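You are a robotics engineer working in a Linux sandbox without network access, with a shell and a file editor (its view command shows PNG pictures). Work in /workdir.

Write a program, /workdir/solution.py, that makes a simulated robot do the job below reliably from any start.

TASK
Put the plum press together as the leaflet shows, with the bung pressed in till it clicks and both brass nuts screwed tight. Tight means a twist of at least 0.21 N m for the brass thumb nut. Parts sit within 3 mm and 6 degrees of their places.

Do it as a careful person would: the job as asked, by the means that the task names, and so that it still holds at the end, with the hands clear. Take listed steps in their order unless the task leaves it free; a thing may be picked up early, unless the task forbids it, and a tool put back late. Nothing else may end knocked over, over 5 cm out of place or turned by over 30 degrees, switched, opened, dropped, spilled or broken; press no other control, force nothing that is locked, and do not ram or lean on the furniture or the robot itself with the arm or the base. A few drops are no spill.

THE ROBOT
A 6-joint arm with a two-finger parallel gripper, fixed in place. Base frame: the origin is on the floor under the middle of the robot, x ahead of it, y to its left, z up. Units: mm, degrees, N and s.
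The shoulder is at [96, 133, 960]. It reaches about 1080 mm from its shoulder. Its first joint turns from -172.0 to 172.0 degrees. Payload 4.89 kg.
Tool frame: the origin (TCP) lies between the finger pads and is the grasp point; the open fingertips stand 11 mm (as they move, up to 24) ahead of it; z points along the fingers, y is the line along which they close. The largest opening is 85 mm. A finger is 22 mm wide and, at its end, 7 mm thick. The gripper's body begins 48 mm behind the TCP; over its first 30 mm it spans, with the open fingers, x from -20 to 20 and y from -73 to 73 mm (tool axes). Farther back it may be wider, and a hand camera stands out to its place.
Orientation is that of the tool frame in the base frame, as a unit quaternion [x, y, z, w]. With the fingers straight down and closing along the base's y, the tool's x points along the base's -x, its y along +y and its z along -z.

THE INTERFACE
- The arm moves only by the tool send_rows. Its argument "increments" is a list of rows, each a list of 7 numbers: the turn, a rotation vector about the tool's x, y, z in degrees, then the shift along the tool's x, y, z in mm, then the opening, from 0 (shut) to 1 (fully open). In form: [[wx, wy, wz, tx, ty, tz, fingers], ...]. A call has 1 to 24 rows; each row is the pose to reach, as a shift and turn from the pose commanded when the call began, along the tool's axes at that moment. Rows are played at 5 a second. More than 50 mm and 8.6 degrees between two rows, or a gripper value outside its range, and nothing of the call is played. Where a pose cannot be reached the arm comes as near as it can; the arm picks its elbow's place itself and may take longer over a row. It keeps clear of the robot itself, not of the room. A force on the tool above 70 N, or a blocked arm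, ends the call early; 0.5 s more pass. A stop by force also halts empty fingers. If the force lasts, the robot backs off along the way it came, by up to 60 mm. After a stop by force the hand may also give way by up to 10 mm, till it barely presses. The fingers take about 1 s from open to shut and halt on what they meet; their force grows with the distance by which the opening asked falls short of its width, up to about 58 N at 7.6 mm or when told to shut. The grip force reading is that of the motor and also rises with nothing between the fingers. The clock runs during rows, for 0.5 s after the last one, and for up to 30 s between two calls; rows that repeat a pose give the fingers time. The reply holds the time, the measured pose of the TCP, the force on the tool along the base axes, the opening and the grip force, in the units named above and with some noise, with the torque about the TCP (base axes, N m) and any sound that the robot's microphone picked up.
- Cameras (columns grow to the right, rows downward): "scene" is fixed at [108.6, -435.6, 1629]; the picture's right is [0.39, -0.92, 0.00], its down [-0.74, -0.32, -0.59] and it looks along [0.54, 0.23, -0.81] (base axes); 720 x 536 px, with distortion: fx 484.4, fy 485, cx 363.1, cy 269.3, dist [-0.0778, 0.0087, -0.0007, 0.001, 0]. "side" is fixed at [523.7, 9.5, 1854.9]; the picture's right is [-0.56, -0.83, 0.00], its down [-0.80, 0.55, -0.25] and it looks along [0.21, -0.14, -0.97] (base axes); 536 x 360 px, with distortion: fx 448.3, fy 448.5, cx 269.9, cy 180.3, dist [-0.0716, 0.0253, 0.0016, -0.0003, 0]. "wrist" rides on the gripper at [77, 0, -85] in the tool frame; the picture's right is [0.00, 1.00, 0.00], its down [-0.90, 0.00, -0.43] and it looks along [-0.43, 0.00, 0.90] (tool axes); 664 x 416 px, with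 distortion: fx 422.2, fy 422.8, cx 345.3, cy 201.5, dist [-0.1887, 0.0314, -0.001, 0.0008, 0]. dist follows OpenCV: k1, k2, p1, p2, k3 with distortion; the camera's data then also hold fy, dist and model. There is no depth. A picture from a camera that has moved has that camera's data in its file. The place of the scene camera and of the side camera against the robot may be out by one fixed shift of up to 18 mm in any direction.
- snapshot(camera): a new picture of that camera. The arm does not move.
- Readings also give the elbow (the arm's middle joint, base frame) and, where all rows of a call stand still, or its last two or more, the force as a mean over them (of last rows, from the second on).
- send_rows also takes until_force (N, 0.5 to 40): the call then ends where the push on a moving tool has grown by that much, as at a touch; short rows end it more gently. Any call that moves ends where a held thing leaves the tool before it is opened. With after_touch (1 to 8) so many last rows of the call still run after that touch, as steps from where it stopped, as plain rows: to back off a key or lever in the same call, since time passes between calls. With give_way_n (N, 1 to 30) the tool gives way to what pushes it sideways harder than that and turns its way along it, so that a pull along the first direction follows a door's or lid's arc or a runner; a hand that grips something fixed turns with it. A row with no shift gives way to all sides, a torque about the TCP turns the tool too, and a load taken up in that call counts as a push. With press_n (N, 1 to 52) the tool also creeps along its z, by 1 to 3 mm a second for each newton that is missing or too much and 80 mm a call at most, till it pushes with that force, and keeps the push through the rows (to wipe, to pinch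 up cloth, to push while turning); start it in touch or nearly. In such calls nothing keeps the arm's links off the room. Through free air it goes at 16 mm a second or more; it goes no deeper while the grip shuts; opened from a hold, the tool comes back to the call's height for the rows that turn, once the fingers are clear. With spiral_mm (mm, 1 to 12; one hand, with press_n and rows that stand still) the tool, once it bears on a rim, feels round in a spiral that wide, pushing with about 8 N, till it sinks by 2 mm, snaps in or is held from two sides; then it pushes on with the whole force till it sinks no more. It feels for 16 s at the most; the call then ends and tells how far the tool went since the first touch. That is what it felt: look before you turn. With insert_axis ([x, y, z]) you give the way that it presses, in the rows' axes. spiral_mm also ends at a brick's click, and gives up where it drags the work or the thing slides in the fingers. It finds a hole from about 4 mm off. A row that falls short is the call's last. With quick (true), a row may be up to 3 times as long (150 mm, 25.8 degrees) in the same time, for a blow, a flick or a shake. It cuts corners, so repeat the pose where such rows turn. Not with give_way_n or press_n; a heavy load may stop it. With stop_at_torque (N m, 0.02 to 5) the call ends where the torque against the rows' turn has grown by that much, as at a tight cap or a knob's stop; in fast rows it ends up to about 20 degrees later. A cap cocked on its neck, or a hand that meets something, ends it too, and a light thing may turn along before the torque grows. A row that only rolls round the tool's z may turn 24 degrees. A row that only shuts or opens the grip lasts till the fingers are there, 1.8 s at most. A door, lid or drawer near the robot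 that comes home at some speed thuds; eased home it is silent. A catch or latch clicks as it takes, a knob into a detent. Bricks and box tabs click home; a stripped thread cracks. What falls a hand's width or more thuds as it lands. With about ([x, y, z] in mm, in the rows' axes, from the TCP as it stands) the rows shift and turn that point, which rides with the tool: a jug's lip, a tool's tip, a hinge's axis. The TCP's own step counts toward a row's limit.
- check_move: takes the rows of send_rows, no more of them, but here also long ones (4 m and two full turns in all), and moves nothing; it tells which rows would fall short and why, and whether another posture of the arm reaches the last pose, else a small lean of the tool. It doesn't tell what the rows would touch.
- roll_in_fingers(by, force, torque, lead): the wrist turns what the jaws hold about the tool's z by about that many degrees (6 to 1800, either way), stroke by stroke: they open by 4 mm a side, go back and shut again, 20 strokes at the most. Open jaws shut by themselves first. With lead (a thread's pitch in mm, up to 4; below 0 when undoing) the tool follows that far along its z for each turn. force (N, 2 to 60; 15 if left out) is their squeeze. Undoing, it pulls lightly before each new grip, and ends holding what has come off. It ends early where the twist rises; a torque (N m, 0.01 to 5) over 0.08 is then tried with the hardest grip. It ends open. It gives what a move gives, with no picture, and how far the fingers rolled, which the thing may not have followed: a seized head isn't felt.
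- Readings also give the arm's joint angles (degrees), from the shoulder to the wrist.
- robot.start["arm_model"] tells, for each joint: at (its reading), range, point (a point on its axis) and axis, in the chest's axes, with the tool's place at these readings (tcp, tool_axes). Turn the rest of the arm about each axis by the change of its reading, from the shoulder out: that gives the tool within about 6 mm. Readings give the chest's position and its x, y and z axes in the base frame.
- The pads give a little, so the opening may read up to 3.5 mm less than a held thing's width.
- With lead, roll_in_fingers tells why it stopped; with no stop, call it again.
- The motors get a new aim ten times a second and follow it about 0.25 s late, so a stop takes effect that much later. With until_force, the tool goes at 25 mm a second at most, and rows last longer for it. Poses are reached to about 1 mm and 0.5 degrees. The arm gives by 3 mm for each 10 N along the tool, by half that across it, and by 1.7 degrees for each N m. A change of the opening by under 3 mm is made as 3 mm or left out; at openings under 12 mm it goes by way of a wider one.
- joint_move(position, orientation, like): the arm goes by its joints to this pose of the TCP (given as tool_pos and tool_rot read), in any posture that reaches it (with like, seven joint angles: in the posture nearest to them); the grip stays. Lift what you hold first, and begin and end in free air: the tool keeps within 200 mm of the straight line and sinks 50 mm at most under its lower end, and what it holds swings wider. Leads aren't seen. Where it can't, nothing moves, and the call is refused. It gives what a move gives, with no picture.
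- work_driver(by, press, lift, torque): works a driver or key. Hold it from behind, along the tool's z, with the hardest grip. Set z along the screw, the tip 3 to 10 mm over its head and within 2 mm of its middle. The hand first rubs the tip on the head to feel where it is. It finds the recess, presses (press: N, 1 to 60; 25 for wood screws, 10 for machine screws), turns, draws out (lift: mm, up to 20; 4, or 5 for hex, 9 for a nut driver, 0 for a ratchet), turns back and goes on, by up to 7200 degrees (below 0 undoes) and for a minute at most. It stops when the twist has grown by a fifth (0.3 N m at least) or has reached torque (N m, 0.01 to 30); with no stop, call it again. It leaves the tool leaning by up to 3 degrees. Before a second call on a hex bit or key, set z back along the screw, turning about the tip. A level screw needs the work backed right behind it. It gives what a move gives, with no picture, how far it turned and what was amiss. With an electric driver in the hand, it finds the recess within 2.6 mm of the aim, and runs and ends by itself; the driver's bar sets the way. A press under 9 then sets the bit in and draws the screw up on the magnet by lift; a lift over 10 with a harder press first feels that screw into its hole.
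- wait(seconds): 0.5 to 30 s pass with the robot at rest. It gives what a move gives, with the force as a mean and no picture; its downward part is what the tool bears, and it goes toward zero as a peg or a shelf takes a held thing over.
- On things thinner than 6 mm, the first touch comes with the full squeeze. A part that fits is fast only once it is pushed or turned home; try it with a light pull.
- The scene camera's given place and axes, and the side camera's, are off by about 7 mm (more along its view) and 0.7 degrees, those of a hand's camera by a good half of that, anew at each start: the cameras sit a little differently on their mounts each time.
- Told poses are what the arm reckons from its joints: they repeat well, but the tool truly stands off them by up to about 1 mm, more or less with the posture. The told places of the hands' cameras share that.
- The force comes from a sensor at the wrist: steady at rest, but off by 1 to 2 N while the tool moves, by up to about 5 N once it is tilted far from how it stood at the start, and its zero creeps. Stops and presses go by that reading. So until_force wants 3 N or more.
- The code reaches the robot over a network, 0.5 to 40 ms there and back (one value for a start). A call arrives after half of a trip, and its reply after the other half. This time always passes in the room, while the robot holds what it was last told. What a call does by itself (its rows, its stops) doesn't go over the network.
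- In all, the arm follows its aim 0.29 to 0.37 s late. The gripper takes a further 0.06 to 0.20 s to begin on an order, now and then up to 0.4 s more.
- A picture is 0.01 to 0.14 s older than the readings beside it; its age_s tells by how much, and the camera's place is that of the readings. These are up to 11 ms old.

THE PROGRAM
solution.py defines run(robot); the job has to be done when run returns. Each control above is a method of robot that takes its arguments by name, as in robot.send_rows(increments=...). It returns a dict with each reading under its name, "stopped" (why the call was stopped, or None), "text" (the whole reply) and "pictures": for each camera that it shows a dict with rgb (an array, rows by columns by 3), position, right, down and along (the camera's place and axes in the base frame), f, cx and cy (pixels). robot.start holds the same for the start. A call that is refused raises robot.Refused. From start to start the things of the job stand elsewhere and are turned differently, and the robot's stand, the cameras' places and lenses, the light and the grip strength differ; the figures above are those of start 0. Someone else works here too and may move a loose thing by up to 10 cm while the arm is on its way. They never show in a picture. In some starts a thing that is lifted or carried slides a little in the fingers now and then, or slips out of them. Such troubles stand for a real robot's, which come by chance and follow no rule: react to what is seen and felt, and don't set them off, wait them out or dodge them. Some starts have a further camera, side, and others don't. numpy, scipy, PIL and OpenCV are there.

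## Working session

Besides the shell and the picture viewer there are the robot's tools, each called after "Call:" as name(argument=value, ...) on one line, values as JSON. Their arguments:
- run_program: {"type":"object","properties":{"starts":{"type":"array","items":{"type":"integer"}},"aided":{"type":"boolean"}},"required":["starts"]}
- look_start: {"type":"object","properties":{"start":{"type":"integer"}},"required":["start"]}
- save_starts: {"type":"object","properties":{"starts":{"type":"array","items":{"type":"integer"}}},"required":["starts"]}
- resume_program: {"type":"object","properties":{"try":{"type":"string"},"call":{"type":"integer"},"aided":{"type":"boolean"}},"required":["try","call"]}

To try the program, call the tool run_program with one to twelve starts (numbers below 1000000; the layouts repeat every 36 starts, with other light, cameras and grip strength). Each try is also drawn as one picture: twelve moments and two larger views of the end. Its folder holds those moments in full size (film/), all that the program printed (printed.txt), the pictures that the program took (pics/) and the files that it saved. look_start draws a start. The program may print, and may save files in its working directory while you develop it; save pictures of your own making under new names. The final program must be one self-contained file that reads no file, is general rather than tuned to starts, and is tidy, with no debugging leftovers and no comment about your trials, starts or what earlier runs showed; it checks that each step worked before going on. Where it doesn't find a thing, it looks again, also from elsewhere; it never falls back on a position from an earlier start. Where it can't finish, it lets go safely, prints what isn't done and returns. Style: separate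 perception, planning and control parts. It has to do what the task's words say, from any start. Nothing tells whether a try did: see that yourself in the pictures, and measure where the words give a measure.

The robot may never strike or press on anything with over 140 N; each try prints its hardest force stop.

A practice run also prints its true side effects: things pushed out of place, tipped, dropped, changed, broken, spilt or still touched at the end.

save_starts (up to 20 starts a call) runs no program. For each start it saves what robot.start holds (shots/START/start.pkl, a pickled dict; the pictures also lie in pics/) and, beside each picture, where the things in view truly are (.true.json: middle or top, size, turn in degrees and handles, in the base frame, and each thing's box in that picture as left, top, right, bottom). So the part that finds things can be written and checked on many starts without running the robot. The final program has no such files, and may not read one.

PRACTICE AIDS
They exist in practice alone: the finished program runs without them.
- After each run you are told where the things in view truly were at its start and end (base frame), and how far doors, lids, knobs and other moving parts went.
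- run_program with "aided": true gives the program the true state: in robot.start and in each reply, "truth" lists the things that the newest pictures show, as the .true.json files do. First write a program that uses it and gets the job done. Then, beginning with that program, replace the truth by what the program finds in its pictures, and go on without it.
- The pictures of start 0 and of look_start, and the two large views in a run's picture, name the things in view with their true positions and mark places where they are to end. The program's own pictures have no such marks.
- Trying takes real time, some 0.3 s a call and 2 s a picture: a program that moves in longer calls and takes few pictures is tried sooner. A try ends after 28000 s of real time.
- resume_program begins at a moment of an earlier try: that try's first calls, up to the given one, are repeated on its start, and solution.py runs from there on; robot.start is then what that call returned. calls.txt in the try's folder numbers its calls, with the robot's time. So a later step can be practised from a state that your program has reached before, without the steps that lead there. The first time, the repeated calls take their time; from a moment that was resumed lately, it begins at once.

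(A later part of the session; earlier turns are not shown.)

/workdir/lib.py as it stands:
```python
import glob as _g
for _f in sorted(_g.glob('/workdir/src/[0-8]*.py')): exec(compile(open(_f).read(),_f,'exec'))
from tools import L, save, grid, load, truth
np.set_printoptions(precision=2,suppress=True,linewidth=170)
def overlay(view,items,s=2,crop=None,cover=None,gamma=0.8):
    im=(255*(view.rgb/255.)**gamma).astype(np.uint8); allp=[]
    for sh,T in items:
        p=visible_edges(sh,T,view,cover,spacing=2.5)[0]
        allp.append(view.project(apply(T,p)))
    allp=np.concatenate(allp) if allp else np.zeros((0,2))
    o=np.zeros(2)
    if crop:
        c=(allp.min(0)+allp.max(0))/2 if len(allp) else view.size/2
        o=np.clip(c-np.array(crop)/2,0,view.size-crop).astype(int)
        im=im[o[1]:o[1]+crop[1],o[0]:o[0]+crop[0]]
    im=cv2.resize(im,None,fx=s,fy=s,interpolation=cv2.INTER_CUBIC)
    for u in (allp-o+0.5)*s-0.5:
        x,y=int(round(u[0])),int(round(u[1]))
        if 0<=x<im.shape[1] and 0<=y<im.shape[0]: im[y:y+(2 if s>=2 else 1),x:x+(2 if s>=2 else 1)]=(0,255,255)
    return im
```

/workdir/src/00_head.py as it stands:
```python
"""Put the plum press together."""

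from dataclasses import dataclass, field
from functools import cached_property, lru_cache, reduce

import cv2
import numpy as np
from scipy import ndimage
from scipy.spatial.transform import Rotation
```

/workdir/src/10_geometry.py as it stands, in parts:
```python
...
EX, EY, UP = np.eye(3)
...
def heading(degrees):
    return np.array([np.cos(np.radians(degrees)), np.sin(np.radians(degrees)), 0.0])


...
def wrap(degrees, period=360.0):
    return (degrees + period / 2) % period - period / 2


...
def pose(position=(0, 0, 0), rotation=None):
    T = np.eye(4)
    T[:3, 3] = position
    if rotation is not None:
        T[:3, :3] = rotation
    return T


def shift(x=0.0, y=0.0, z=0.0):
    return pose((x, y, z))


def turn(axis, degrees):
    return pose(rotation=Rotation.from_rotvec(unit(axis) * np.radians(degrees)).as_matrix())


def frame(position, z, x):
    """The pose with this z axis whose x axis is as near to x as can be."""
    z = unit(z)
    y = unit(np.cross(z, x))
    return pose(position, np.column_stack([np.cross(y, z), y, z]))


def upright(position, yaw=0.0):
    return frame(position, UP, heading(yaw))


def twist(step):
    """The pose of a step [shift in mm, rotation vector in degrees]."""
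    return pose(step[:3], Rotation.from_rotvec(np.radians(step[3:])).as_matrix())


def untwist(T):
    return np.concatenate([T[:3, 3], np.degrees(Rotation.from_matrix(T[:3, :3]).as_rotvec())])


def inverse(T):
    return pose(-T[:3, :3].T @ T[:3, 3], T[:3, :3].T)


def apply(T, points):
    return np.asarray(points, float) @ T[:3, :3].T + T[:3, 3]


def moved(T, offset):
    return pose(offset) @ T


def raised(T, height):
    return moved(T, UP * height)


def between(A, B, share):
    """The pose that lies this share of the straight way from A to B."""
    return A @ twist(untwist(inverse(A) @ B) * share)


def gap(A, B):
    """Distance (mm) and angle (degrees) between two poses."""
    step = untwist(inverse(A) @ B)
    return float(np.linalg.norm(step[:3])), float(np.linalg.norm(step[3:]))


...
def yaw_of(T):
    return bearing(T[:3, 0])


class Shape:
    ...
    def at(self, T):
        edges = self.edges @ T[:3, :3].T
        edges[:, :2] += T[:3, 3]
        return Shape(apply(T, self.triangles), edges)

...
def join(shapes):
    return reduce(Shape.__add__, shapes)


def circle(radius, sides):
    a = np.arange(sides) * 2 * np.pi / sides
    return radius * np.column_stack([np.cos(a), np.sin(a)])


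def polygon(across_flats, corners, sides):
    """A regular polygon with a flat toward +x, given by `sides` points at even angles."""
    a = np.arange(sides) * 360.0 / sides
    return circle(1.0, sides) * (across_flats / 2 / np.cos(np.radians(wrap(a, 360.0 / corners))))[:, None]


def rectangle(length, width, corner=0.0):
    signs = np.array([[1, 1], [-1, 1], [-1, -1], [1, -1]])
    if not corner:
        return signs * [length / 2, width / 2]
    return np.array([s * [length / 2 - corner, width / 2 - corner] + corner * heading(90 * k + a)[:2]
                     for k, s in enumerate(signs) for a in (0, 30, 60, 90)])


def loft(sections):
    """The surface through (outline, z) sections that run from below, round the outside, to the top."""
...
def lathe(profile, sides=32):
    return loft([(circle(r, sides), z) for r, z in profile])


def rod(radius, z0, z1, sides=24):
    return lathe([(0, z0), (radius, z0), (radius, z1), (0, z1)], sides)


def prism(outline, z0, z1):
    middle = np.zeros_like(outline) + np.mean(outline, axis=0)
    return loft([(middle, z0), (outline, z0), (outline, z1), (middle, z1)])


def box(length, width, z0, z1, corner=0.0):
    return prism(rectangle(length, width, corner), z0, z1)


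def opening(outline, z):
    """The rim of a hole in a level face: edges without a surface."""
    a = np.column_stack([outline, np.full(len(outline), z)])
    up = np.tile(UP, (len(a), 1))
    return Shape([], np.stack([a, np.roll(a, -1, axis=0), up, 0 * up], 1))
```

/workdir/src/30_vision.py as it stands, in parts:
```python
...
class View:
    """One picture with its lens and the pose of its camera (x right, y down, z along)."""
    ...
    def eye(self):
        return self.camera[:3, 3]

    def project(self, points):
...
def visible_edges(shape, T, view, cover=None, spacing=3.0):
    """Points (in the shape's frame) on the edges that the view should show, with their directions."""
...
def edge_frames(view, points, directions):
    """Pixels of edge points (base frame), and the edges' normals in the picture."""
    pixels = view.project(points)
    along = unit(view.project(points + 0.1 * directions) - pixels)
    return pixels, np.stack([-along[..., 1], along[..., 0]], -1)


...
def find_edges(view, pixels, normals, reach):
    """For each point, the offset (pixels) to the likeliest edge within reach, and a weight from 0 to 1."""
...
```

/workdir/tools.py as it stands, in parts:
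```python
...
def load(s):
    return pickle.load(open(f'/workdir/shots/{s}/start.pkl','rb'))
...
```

View /workdir/tmp/a.png

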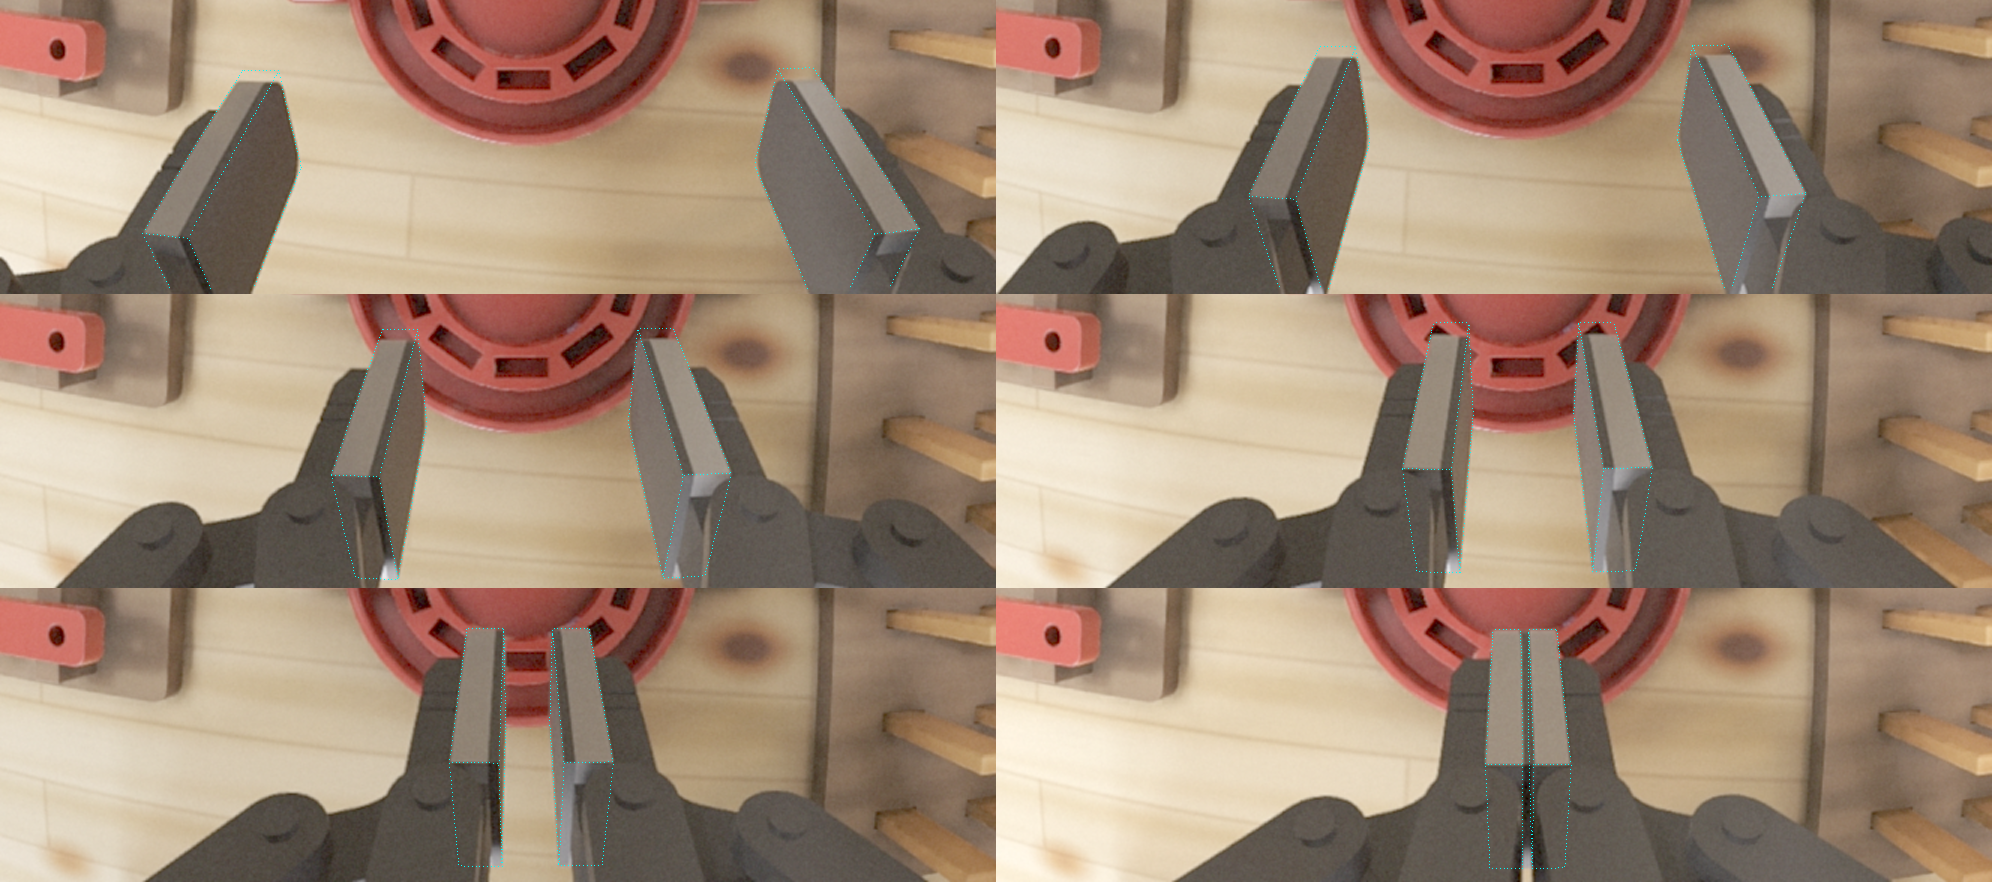

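```bash
cd /workdir; cat >> src/30_vision.py <<'EOF'


@dataclass
class Match:
    """Model edge points, how their pixels move with them, and how far off the picture's edges lie."""
    points: np.ndarray
    slopes: np.ndarray
    offsets: np.ndarray
    weights: np.ndarray

    def levers(self, T):
        """How the pixels move with a twist of the points in the frame T."""
        slopes = self.slopes @ T[:3, :3]
        return np.hstack([slopes, np.radians(np.cross(apply(inverse(T), self.points), slopes))])


def match_edges(points, directions, T, view, reach):
    points, directions = apply(T, points), directions @ T[:3, :3].T
    if not len(points):
        return Match(points, points, np.zeros(0), np.zeros(0))
    pixels, normals = edge_frames(view, points, directions)
    slopes = np.column_stack([np.sum((view.project(points + 0.1 * axis) - pixels) * normals, axis=1) / 0.1
                              for axis in np.eye(3)])
    return Match(points, slopes, *find_edges(view, pixels, normals, reach))


def robust_step(levers, offsets, weights, reach, slack, so_far):
    """The step that brings most points onto their edges. slack is each unknown's spread; 0 holds it."""
    stiffness = 1.0 / np.maximum(slack, 1e-5) ** 2
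    step = np.zeros(len(stiffness))
    for scale in (0.7, 0.5, 0.35, 0.3, 0.3):
        w = weights / (1 + ((offsets - levers @ step) / (scale * reach)) ** 2) ** 2
        step = np.linalg.solve(levers.T @ (levers * w[:, None]) + np.diag(stiffness),
                               levers.T @ (w * offsets) - stiffness * so_far)
    return step


@dataclass
class Fit:
    pose: np.ndarray
    score: float
    count: int


def fit(shape, guess, views, slack, cover=None, reaches=(8, 5, 3, 2, 1.5), spacing=3.0):
    """Move the shape from the guess till its edges lie on those of the pictures.

    slack is how far it may be off along (mm) and about (degrees) its own axes. The score is the share
    of its visible edges that the pictures confirm.
    """
    T, so_far, slack = guess, np.zeros(6), np.asarray(slack, float)
    edges, edges_at, score, count = None, None, 0.0, 0
    for reach in reaches:
        if edges is None or max(gap(T, edges_at)) > 1.5:
            edges, edges_at = [visible_edges(shape, T, view, cover, spacing)[:2] for view in views], T
        matches = [match_edges(*seen, T, view, reach) for seen, view in zip(edges, views)]
        levers = np.concatenate([m.levers(T) for m in matches])
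        offsets, weights = (np.concatenate([getattr(m, name) for m in matches]) for name in ("offsets", "weights"))
        count = len(offsets)
        if count < 8:
            return Fit(T, 0.0, count)
        step = robust_step(levers, offsets, weights, reach, slack, so_far)
        T, so_far = T @ twist(step), so_far + step
        score = float(np.mean(weights * np.exp(-(offsets - levers @ step) ** 2)))
    return Fit(T, score, count)


def calibrate(shape, guess, views, mount, reaches):
    """Find the pose of a level thing and the wrist camera's mount together, from views all round."""
    T = guess
    slack = np.concatenate([[30, 30, 30, 0, 0, 10], [8, 8, 8, 1, 1, 1], np.full(3 * len(views), 0.05)])
    so_far = np.zeros(len(slack))
    for reach in reaches:
        levers, offsets, weights = [], [], []
        for k, view in enumerate(views):
            own = slice(12 + 3 * k, 15 + 3 * k)
            view.camera = moved(view.tool, so_far[own]) @ mount
            match = match_edges(*visible_edges(shape, T, view)[:2], T, view, reach)
            block = np.zeros((len(match.points), len(slack)))
            block[:, :6], block[:, 6:12], block[:, own] = match.levers(T), -match.levers(view.camera), -match.slopes
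            levers.append(block)
            offsets.append(match.offsets)
            weights.append(match.weights)
        levers, offsets, weights = map(np.concatenate, (levers, offsets, weights))
        step = robust_step(levers, offsets, weights, reach, slack, so_far)
        T, mount, so_far = T @ twist(step[:6]), mount @ twist(step[6:12]), so_far + step
    for view in views:
        view.camera = view.tool @ mount
    score = float(np.mean(weights * np.exp(-(offsets - levers @ step) ** 2)))
    return Fit(T, score, len(offsets)), mount
EOF
cat > src/20_models.py <<'EOF'
# ======================================================================
# The kit and the gripper: sizes and shapes, each in its own frame with z up as assembled
# ======================================================================

SLOT_COUNT, SLOT_RADIUS, SLOT_TOP, SLOT_FLOOR = 10, 47.0, 32.0, 20.0
SPOUT_HOLE = np.array([0.0, -98.0, 27.6])
POST_SPAN, POST_SHOULDER, POST_TOP = 90.0, 137.0, 166.0
STAVE_LENGTH = 85.0
BOARD_TOP = 16.0


def slot_pose(k):
    """Where the foot of stave k stands in the pan's frame."""
    return turn(UP, 360.0 * k / SLOT_COUNT) @ shift(0, SLOT_RADIUS, SLOT_FLOOR)


def make_pan():
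    dish = lathe([(0, 2), (75.9, 2), (75.9, 30), (75.5, 30.9), (74.7, 31.2), (70.9, 31.2), (70.9, 8), (0, 8)], 60)
    ring = lathe([(57, 8), (57, SLOT_TOP), (38.4, SLOT_TOP), (38.4, 18.6), (0, 18.6)], 48)
    slots = join(opening(rectangle(22.4, 8.45), SLOT_TOP - SLOT_FLOOR).at(slot_pose(k)) for k in range(SLOT_COUNT))
    spout = (prism(np.array([[-12.8, -111.8], [12.8, -111.8], [20, -72], [-20, -72]]), 0, SPOUT_HOLE[2])
             + opening(circle(5.65, 20), 0).at(pose(SPOUT_HOLE)))
    post = lathe([(6.9, 29), (6.9, POST_SHOULDER), (3.9, POST_SHOULDER), (3.9, POST_TOP - 1.2), (2.9, POST_TOP),
                  (0, POST_TOP)], 16).at(shift(POST_SPAN))
    side = post + box(33, 29.4, 1, 29.2).at(shift(88.5))
    return dish + ring + slots + spout + side + side.at(turn(UP, 180))


def make_stave():
    section = rectangle(22.05, 8.1, 1.3)
    return loft([(0 * section, 0), (section * [0.93, 0.8], 0), (section, 0.8), (section, STAVE_LENGTH - 0.8),
                 (section * [0.93, 0.8], STAVE_LENGTH), (0 * section, STAVE_LENGTH)])


def make_yoke():
    holes = join(opening(circle(4.4, 20), 13.5).at(shift(side * POST_SPAN)) for side in (-1, 1))
    screw = lathe([(11.4, 13.5), (11.4, 23), (5.7, 23), (5.7, 58), (7.9, 58), (7.9, 62), (0, 62)], 20)
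    return box(209.7, 23.6, 0.3, 13.5, 6) + holes + screw + rod(5.7, -26, 0.3, 16) + box(7.5, 7.5, 62, 77.7)


def make_handle():
    socket, rim = polygon(8.6, 4, 24), circle(11.95, 24)
    hub = loft([(socket, -7.8), (rim, -7.8), (rim, 7.8), (socket, 7.8), (socket, -7.8)])
    arm = lathe([(3.85, 11), (3.85, 30.2), (5.7, 30.2), (7.6, 32), (7.6, 65.4), (5.7, 67.2), (0, 67.2)], 16)
    return hub + arm.at(turn(EY, 90)) + arm.at(turn(EY, -90))


def make_nut():
    bore, head, collar = circle(4.13, 24), polygon(28, 12, 24), circle(10, 24)
    return loft([(bore, -8), (collar, -8), (collar, -3.5), (head, -3.5), (head, 8), (bore, 8), (bore, -8)])


PAN, STAVE, YOKE, HANDLE, NUT = make_pan(), make_stave(), make_yoke(), make_handle(), make_nut()
HOOP = lathe([(56.3, 0), (59, 0), (59, 17), (43.25, 17), (43.25, 14), (53, 14), (56.3, 0)], 60)
PISTON = lathe([(0, 0), (35.4, 0), (37.2, 1.8), (37.2, 12.3), (35.4, 14.1), (16.1, 14.1), (11, 24), (11, 80.5),
                (9.4, 82), (0, 82)], 36)
BUNG = lathe([(0, -10), (3.9, -10), (5.45, -6), (5.45, 0), (9.3, 0), (9.3, 3.2), (7.9, 3.2), (7.9, 18.5),
              (6.6, 19.8), (0, 19.8)], 24)

MAX_OPENING = 85.0


def finger_reach(width):
    """How far the fingertips stand ahead of the TCP: they swing on links as they close."""
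    return np.sqrt(57.5 ** 2 - (width / 2 - 5.7) ** 2) - 32.7


def gripper_boxes(width):
    """The hand as boxes (low corner, high corner) in the tool frame."""
    tip, half = finger_reach(width), width / 2
    knuckle = 62 + 11 * width / MAX_OPENING
    finger = [((-11, half, tip - 38), (11, half + 7.2, tip)),
              ((-8, half, tip - 24), (8, half + 13.5, tip - 8)),
              ((-11, half, tip - 40), (11, half + 17, tip - 24)),
              ((-20, min(half, 10), -78), (20, half + 18, tip - 38)),
              ((-14, half, -78), (14, half + 33, tip - 42)),
              ((-14, half, -78), (14, (half + 33 + knuckle) / 2, tip - 54)),
              ((-20, 0, -95), (20, knuckle, -48))]
    mirrored = [((low[0], -high[1], low[2]), (high[0], -low[1], high[2])) for low, high in finger]
    body = [((-38, -42, -150), (38, 42, -78)), ((-45, -45, -300), (45, 45, -150)),
            ((30, -24, -125), (100, 24, -72))]
    return np.array(finger + mirrored + body, float)


def gripper_shape(width):
    """The fingers, which hide part of the wrist camera's picture."""
    boxes = gripper_boxes(width)[[0, 1, 2, 3, 4, 5, 7, 8, 9, 10, 11, 12]]
    return join(box(*(high - low)[:2], low[2], high[2]).at(shift(*(low + high)[:2] / 2)) for low, high in boxes)
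EOF
cat > rig.py <<'EOF'
import pickle, time
np.set_printoptions(precision=2,suppress=True,linewidth=170)
NOM=frame([77,0,-85],[-0.431,0,0.9023],[0,1,0])
def pointing(p,yaw): return frame(p,-UP,heading(yaw))
def cam_pose(target,yaw,pitch,dist,mount=NOM):
    along=heading(yaw)*np.cos(np.radians(pitch))-UP*np.sin(np.radians(pitch))
    return frame(np.asarray(target,float)-dist*along,along,heading(yaw+90))@inverse(mount)
def hand_mask(view,width):
    m=np.zeros_like(view.hidden); sh=gripper_shape(width).at(view.tool)
    for t in sh.triangles:
        e=np.concatenate([t[i]+np.linspace(0,1,5)[:,None]*(t[(i+1)%3]-t[i]) for i in range(3)])
        cv2.fillConvexPoly(m,cv2.convexHull(np.round(view.project(e)).astype(np.int32)),1)
    return cv2.dilate(m,np.ones((5,5),np.uint8))
class Rig:
    def __init__(s,robot,mount):
        s.r=robot; s.last=robot.start; s.aim=s.T.copy(); s.w=min(85,s.last['gripper_width']); s.mount=mount; s.n=0; s.f0=np.zeros(3)
    @property
    def T(s): return pose(s.last['tool_pos'],Rotation.from_quat(s.last['tool_rot']).as_matrix())
    @property
    def F(s): return np.array(s.last['force'])
    def say(s,tag):
        l=s.last; extra=[x for x in l['text'].split('\n') if not x.startswith(('t:','tool_','force','torque','gripper_','joint','elbow','chest'))]
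        print(tag,'t',l['t'],'p',l['tool_pos'],'aimd',s.aim[:3,3]-s.T[:3,3],'F',l['force'],'Q',l['torque'],'w',l['gripper_width'],l['gripper_force'],extra)
    def rows(s,poses,w=None,**kw):
        s.w=s.w if w is None else w
        rows=[]
        for P in poses:
            d=untwist(inverse(s.aim)@P); rows.append([*map(float,d[3:]),*map(float,d[:3]),s.w/85.])
        s.last=s.r.send_rows(increments=rows,**kw); s.aim=poses[-1]
        if s.last['stopped'] or 'press_n' in kw or 'give_way_n' in kw: s.aim=s.T
        return s.last
    def go(s,P,w=None,step=45,astep=8,sync=True,**kw):
        d,a=gap(s.aim,P); n=max(1,int(np.ceil(max(d/step,a/astep)))); A=s.aim
        poses=[between(A,P,k/n) for k in range(1,n+1)]
        for i in range(0,n,24):
            s.rows(poses[i:i+24],w,**kw)
            if s.last['stopped']: 
                if 'until_force' not in kw: s.say('STOPPED')
                return s.last
        if sync and not kw:
            d,a=gap(s.aim,s.T)
            if d>1.5 or a>1: print('resync',d,a); s.aim=s.T
        return s.last
    def fly(s,P,z=990,w=None):
        s.go(raised(s.aim,max(0,z-s.aim[2,3]))); s.go(raised(P,max(0,z-P[2,3])),w); s.go(P)
    def grip(s,w): s.rows([s.aim]*1,w); s.rows([s.aim]*2); 
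    def wait(s,t=0.5): s.last=s.r.wait(seconds=t); return s.last
    def snap(s,name=None,cam='wrist'):
        r=s.r.snapshot(camera=cam); c=dict(r['pictures'][cam]); s.truth=r.get('truth')
        c.update(tool_pos=s.last['tool_pos'],tool_rot=s.last['tool_rot'],truth=r.get('truth'),width=s.last['gripper_width'],mount=s.mount)
        if name: pickle.dump(c,open(f'{name}.pkl','wb'))
        return mkv(c) if cam=='wrist' else View(c)
def mkv(c,mount=None):
    v=View(c); tool=v.told@inverse(NOM); tool[:3,3]=c['tool_pos']; v.tool=tool; v.camera=tool@(c['mount'] if mount is None else mount); v.hidden=hand_mask(v,c['width']); return v
EOF
python3 -c "
import pickle; from lib import *
from shapefit import NOM
m=pickle.load(open('tmp/pan.pkl','rb'))[2]; print(list(np.round(untwist(inverse(NOM)@m),3)))"
cat > mk.sh <<'EOF'
#!/bin/bash
# experiment build: geometry + models + vision + rig + script
cat src/00_head.py src/10_geometry.py src/20_models.py src/30_vision.py rig.py "$1" > solution.py
EOF
chmod +x mk.sh
cat > exp5.py <<'EOF'
def run(robot):
    g=Rig(robot,NOM@twist([-1.61,1.06,10.73,-0.19,-0.08,0.22]))
    pan=upright([707.52,-194.42,740],-129.77)
    S0=upright([811.48,32.59,744],-130.18)
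    board=box(600,600,0,756).at(shift(850,0,0))
    tests=[((0,0),0,(0,0)),((55,0),5,(0.6,0)),((0,50),1,(0,0.6)),((55,50),4,(1.2,0)),((0,100),2,(0,1.2)),((55,100),7,(1.5,1.5))]
    for n,((dx,dy),k,err) in enumerate(tests):
        S=S0@shift(dx,dy,0)
        G=pointing(S[:3,3]+UP*(85-20+24.5),yaw_of(S)+180)
        G=pointing(S[:3,3]+UP*(85-20+24.5),yaw_of(S))
        g.fly(raised(G,40),w=30); g.wait(); v=g.snap(f's{n}a')
        f=fit(STAVE,S,[v],(3,3,0,1,1,2),board); print('stave',untwist(inverse(S)@f.pose),f.score,f.count); S=f.pose
        G=pointing(apply(S,[0,0,75])+UP*14.5,yaw_of(S))
        g.go(G); g.grip(0); g.say('grip'); H=inverse(g.T)@S
        g.go(raised(G,25),step=10); g.say('lift')
        slot=pan@slot_pose(k)
        cands=[slot,slot@turn(UP,180)]
        slot=min(cands,key=lambda s:abs(wrap(yaw_of(s@inverse(H))-160)))
        g.fly(raised(slot@inverse(H),16)); g.wait(); v=g.snap(f's{n}b')
        f=fit(STAVE,v.tool@H,[v],(1,1,1,1,1,1)); print('inhand',untwist(inverse(v.tool@H)@f.pose),f.score,f.count, untwist(H))
        p=fit(PAN,pan,[v],(2,2,0,0,0,1),STAVE.at(f.pose)); print('pan',untwist(inverse(pan)@p.pose),p.score,p.count)
        H2=inverse(v.tool)@f.pose
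        goal=p.pose@inverse(pan)@slot@shift(*err)@inverse(H2)
        g.go(raised(goal,15)); g.say('above')
        g.go(raised(goal,-4),step=2,until_force=6); g.say('push'); print('   foot',untwist(inverse(slot)@g.T@H2))
        if (g.T@H2)[2,3]>766:
            g.rows([g.aim]*3,press_n=10,spiral_mm=3); g.say('spiral'); print('   foot',untwist(inverse(slot)@g.T@H2))
        g.grip(20); g.say('open'); g.go(raised(g.aim,45)); v=g.snap(f's{n}c')
        f=fit(STAVE,slot,[v],(1,1,3,1,1,1),PAN.at(pan)); print('placed',untwist(inverse(slot)@f.pose),f.score)
EOF
./mk.sh exp5.py
```

```text
[np.float64(-1.609), np.float64(1.061), np.float64(10.726), np.float64(-0.187), np.float64(-0.079), np.float64(0.217)]
```

Call:
run_program(starts=[0], aided=true)

```text
start 0: the program ran to its end; ended at 170 s after 122 calls; force stops 0; side effects: none; picture: runs/008_start0/film.png
truly, at the start (base frame, mm): plum press pan middle [694.0, -183.0, 823.0], turned -130.0 degrees; press stave middle [812.0, 33.0, 786.0], turned -130.0 degrees; press stave middle [776.0, -9.0, 786.0], turned -130.0 degrees; press stave middle [850.0, 1.0, 786.0], turned -130.0 degrees; press stave middle [814.0, -42.0, 786.0], turned -130.0 degrees; press stave middle [888.0, -32.0, 786.0], turned -130.0 degrees; press stave middle [853.0, -74.0, 786.0], turned -130.0 degrees; press stave middle [926.0, -64.0, 786.0], turned -130.0 degrees; press stave middle [891.0, -106.0, 786.0], turned -130.0 degrees; press stave middle [965.0, -96.0, 786.0], turned -130.0 degrees; press stave middle [929.0, -138.0, 786.0], turned -130.0 degrees; press hoop middle [1055.0, 18.0, 763.0], turned -148.0 degrees; press piston middle [922.0, 134.0, 797.0], turned -47.0 degrees; press yoke middle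 [544.0, -431.0, 812.0], turned -135.0 degrees; press handle middle [528.0, -375.0, 764.0], turned 44.0 degrees; brass thumb nut middle [457.0, -279.0, 764.0], turned 130.0 degrees
truly, at the end (base frame, mm): plum press pan middle [694.0, -183.0, 823.0], turned -130.0 degrees; press stave middle [731.0, -261.0, 776.0], turned 144.0 degrees; press stave middle [671.0, -164.0, 800.0], turned -130.0 degrees; press stave middle [754.0, -197.0, 800.0], turned 87.0 degrees; press stave middle [696.0, -149.0, 800.0], turned -166.0 degrees; press stave middle [747.0, -170.0, 800.0], turned 122.0 degrees; press stave middle [667.0, -219.0, 801.0], turned 122.0 degrees; press stave middle [926.0, -64.0, 786.0], turned -130.0 degrees; press stave middle [890.0, -106.0, 786.0], turned -130.0 degrees; press stave middle [964.0, -96.0, 786.0], turned -130.0 degrees; press stave middle [929.0, -138.0, 786.0], turned -130.0 degrees; press hoop middle [1055.0, 18.0, 763.0], turned -149.0 degrees; press piston middle [922.0, 134.0, 797.0], turned -47.0 degrees; press yoke middle [544.0, -431.0, 812.0], turned -135.0 degrees; press handle middle [528.0, -375.0, 764.0], turned 44.0 degrees; brass thumb nut middle [457.0, -279.0, 764.0], turned 130.0 degrees
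.02, 0.01] w 7.9 57.2 ['mean force: [-0.59, -0.34, 7.11]', 'the tool went since the first touch: [1.1, 0.8, -14.0]', 'stopped in row 3: it sank and bears again, or is held from two sides; the commanded pose is now the measured one']
   foot [ 0.01  0.45 -1.87  0.77 -0.   -0.1 ]
open t 117.2 p [695.4, -148.3, 847.5] aimd [0.  0.1 0. ] F [0.4, 0.0, 0.4] Q [0.0, 0.05, 0.01] w 19.7 0.0 ['mean force: [0.31, -0.02, 0.33]']
placed [ 0.42 -0.15 -0.14 -1.05  0.55 -0.03] 0.5309103804311959
stave [-0.09 -0.51 -0.   -0.14  0.01 -0.05] 0.670174335152215 88
grip t 127.3 p [887.8, -31.6, 833.3] aimd [-0.12 -0.07  0.2 ] F [-0.1, 0.0, 0.2] Q [0.01, -0.03, -0.02] w 7.9 57.9 ['mean force: [0.02, -0.05, 0.4]']
lift t 128.6 p [887.8, -31.9, 858.8] aimd [-0.12  0.23 -0.3 ] F [0.3, 0.1, -0.5] Q [0.0, 0.05, -0.03] w 7.9 57.8 []
inhand [-0.17  0.61  0.2   0.34  0.51  0.12] 0.6471915282861179 76 [  0.12   0.63  89.3  179.6   -0.11   0.01]
pan [-0.14  0.07 -0.   -0.    0.    0.08] 0.42039808711433 2055
above t 136.9 p [747.1, -170.9, 864.1] aimd [-0.28  0.42 -0.01] F [0.1, -0.2, 0.3] Q [0.02, -0.01, -0.01] w 7.9 57.4 []
push t 139.6 p [747.7, -170.2, 847.2] aimd [-0.88 -0.28 -2.11] F [-0.1, 0.6, 4.6] Q [0.1, 0.01, 0.01] w 7.9 57.2 []
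   foot [-0.27  0.26 -1.9   0.07  0.06  0.16]
open t 142.4 p [747.8, -170.1, 847.2] aimd [-0.98 -0.38 -2.11] F [0.2, -0.3, 0.6] Q [0.06, 0.0, 0.0] w 19.7 0.1 ['mean force: [0.16, -0.26, 0.37]']
placed [ 0.48  0.3   0.36 -0.06  0.52 -0.04] 0.6421314412851258
stave [-0.06 -0.42 -0.    0.02 -0.1  -0.26] 0.6888456495762768 87
grip t 154.2 p [852.5, -73.6, 833.1] aimd [-0.32  0.07  0.4 ] F [-0.3, -0.2, 0.5] Q [0.03, -0.05, 0.01] w 7.9 57.8 ['mean force: [-0.18, -0.06, 0.61]']
lift t 155.5 p [852.5, -73.8, 858.5] aimd [-0.32  0.27 -0.  ] F [0.2, -0.3, -0.4] Q [0.04, 0.01, -0.04] w 7.9 57.0 []
inhand [-0.27  0.05  0.22 -0.3   0.64  0.04] 0.5789817446238958 76 [   0.68    0.26   89.1  -179.97   -0.22    0.55]
pan [-0.18 -0.25  0.   -0.   -0.   -0.02] 0.3244894156611645 1722
above t 163.6 p [667.0, -219.4, 863.9] aimd [-0.75  0.09 -0.02] F [0.2, -0.1, 0.2] Q [0.03, 0.0, 0.0] w 7.9 57.4 []
push t 166.3 p [667.4, -219.8, 847.3] aimd [-1.15  0.49 -2.42] F [0.5, 1.0, 5.4] Q [0.12, -0.06, -0.01] w 7.9 58.5 []
   foot [ 0.65  0.44 -1.58 -0.16  0.08 -0.08]
open t 169.1 p [667.5, -219.8, 847.3] aimd [-1.25  0.49 -2.42] F [-0.1, -0.2, 0.2] Q [0.04, -0.04, 0.0] w 19.7 0.1 ['mean force: [-0.03, -0.11, 0.26]']
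placed [ 0.54  0.34 -0.41  0.01  0.8   0.07] 0.6673714774584003
```

```bash
cd /workdir; ls; ls runs; wc -l src/*.py rig.py base.py lib.py tools.py; cat mk.sh; cat src/00_head.py src/10_geometry.py
```

```text
base.py
exp1.py
exp2.py
exp3.py
exp4.py
exp5.py
fit_fing.py
fit_pan.py
fit_parts.py
lib.py
mk.sh
pics
rig.py
runs
shapefit.py
shots
solution.py
src
start0
tmp
tools.py
002_start1
004_start0
005_start0
006_start0
007_start0
008_start0
   10 src/00_head.py
  195 src/10_geometry.py
   88 src/20_models.py
  223 src/30_vision.py
   54 rig.py
   68 base.py
   20 lib.py
   42 tools.py
  700 total
#!/bin/bash
# experiment build: geometry + models + vision + rig + script
cat src/00_head.py src/10_geometry.py src/20_models.py src/30_vision.py rig.py "$1" > solution.py
"""Put the plum press together."""

from dataclasses import dataclass, field
from functools import cached_property, lru_cache, reduce

import cv2
import numpy as np
from scipy import ndimage
from scipy.spatial.transform import Rotation

# ======================================================================
# Geometry: rigid poses (4x4 matrices, mm) and polygon shapes
# ======================================================================

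EX, EY, UP = np.eye(3)


def unit(v):
    v = np.asarray(v, float)
    return v / np.maximum(np.linalg.norm(v, axis=-1, keepdims=True), 1e-12)


def heading(degrees):
    return np.array([np.cos(np.radians(degrees)), np.sin(np.radians(degrees)), 0.0])


def bearing(v):
    return float(np.degrees(np.arctan2(v[1], v[0])))


def wrap(degrees, period=360.0):
    return (degrees + period / 2) % period - period / 2


def angle_between(a, b):
    return float(np.degrees(np.arccos(np.clip(unit(a) @ unit(b), -1, 1))))


def pose(position=(0, 0, 0), rotation=None):
    T = np.eye(4)
    T[:3, 3] = position
    if rotation is not None:
        T[:3, :3] = rotation
    return T


def shift(x=0.0, y=0.0, z=0.0):
    return pose((x, y, z))


def turn(axis, degrees):
    return pose(rotation=Rotation.from_rotvec(unit(axis) * np.radians(degrees)).as_matrix())


def frame(position, z, x):
    """The pose with this z axis whose x axis is as near to x as can be."""
    z = unit(z)
    y = unit(np.cross(z, x))
    return pose(position, np.column_stack([np.cross(y, z), y, z]))


def upright(position, yaw=0.0):
    return frame(position, UP, heading(yaw))


def twist(step):
    """The pose of a step [shift in mm, rotation vector in degrees]."""
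    return pose(step[:3], Rotation.from_rotvec(np.radians(step[3:])).as_matrix())


def untwist(T):
    return np.concatenate([T[:3, 3], np.degrees(Rotation.from_matrix(T[:3, :3]).as_rotvec())])


def inverse(T):
    return pose(-T[:3, :3].T @ T[:3, 3], T[:3, :3].T)


def apply(T, points):
    return np.asarray(points, float) @ T[:3, :3].T + T[:3, 3]


def moved(T, offset):
    return pose(offset) @ T


def raised(T, height):
    return moved(T, UP * height)


def between(A, B, share):
    """The pose that lies this share of the straight way from A to B."""
    return A @ twist(untwist(inverse(A) @ B) * share)


def gap(A, B):
    """Distance (mm) and angle (degrees) between two poses."""
    step = untwist(inverse(A) @ B)
    return float(np.linalg.norm(step[:3])), float(np.linalg.norm(step[3:]))


def tilt_of(T):
    return angle_between(T[:3, 2], UP)


def yaw_of(T):
    return bearing(T[:3, 0])


class Shape:
    """Triangles, for hiding and touching, and edges, for matching with pictures.

    An edge is its two ends and the normals of the two faces that meet there.
    """

    def __init__(self, triangles, edges):
        self.triangles = np.asarray(triangles, float).reshape(-1, 3, 3)
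        self.edges = np.asarray(edges, float).reshape(-1, 4, 3)

    def __add__(self, other):
        return Shape(np.concatenate([self.triangles, other.triangles]),
                     np.concatenate([self.edges, other.edges]))

    def at(self, T):
        edges = self.edges @ T[:3, :3].T
        edges[:, :2] += T[:3, 3]
        return Shape(apply(T, self.triangles), edges)

    def unmarked(self):
        return Shape(self.triangles, [])

    @cached_property
    def cloud(self):
        """Points all over the surface, about 2 mm apart."""
        points = []
        for a, b, c in self.triangles:
            n, m = (int(np.linalg.norm(side) / 2.0) + 2 for side in (b - a, c - a))
            u, v = np.meshgrid(np.linspace(0, 1, n), np.linspace(0, 1, m))
            inside = u + v <= 1.0001
            points.append(a + u[inside, None] * (b - a) + v[inside, None] * (c - a))
        points = np.concatenate(points)
        return points[np.unique(np.round(points / 1.5), axis=0, return_index=True)[1]]


def join(shapes):
    return reduce(Shape.__add__, shapes)


def circle(radius, sides):
    a = np.arange(sides) * 2 * np.pi / sides
    return radius * np.column_stack([np.cos(a), np.sin(a)])


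def polygon(across_flats, corners, sides):
    """A regular polygon with a flat toward +x, given by `sides` points at even angles."""
    a = np.arange(sides) * 360.0 / sides
    return circle(1.0, sides) * (across_flats / 2 / np.cos(np.radians(wrap(a, 360.0 / corners))))[:, None]


def rectangle(length, width, corner=0.0):
    signs = np.array([[1, 1], [-1, 1], [-1, -1], [1, -1]])
    if not corner:
        return signs * [length / 2, width / 2]
    return np.array([s * [length / 2 - corner, width / 2 - corner] + corner * heading(90 * k + a)[:2]
                     for k, s in enumerate(signs) for a in (0, 30, 60, 90)])


def loft(sections):
    """The surface through (outline, z) sections that run from below, round the outside, to the top."""
    rings = np.array([np.column_stack([outline, np.full(len(outline), z)]) for outline, z in sections])
    a, b = rings[:-1], np.roll(rings[:-1], -1, axis=1)
    d, c = rings[1:], np.roll(rings[1:], -1, axis=1)
    normal = unit(np.cross(c - a, d - b))
    triangles = np.concatenate([np.stack([b, c, a], 2), np.stack([d, a, c], 2)]).reshape(-1, 3, 3)
    area = np.linalg.norm(np.cross(triangles[:, 1] - triangles[:, 0], triangles[:, 2] - triangles[:, 0]), axis=1)
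    level = np.stack([a, b, np.roll(normal, 1, axis=0), normal], 2)
    level = level if np.allclose(rings[0], rings[-1]) else level[1:]
    rising = np.stack([a, d, np.roll(normal, 1, axis=1), normal], 2)
    edges = np.concatenate([level.reshape(-1, 4, 3), rising.reshape(-1, 4, 3)])
    bent = np.sum(edges[:, 2] * edges[:, 3], axis=1) < 0.99999
    return Shape(triangles[area > 1e-6], edges[bent & (np.linalg.norm(edges[:, 1] - edges[:, 0], axis=1) > 1e-6)])


def lathe(profile, sides=32):
    return loft([(circle(r, sides), z) for r, z in profile])


def rod(radius, z0, z1, sides=24):
    return lathe([(0, z0), (radius, z0), (radius, z1), (0, z1)], sides)


def prism(outline, z0, z1):
    middle = np.zeros_like(outline) + np.mean(outline, axis=0)
    return loft([(middle, z0), (outline, z0), (outline, z1), (middle, z1)])


def box(length, width, z0, z1, corner=0.0):
    return prism(rectangle(length, width, corner), z0, z1)


def opening(outline, z):
    """The rim of a hole in a level face: edges without a surface."""
    a = np.column_stack([outline, np.full(len(outline), z)])
    up = np.tile(UP, (len(a), 1))
    return Shape([], np.stack([a, np.roll(a, -1, axis=0), up, 0 * up], 1))
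```

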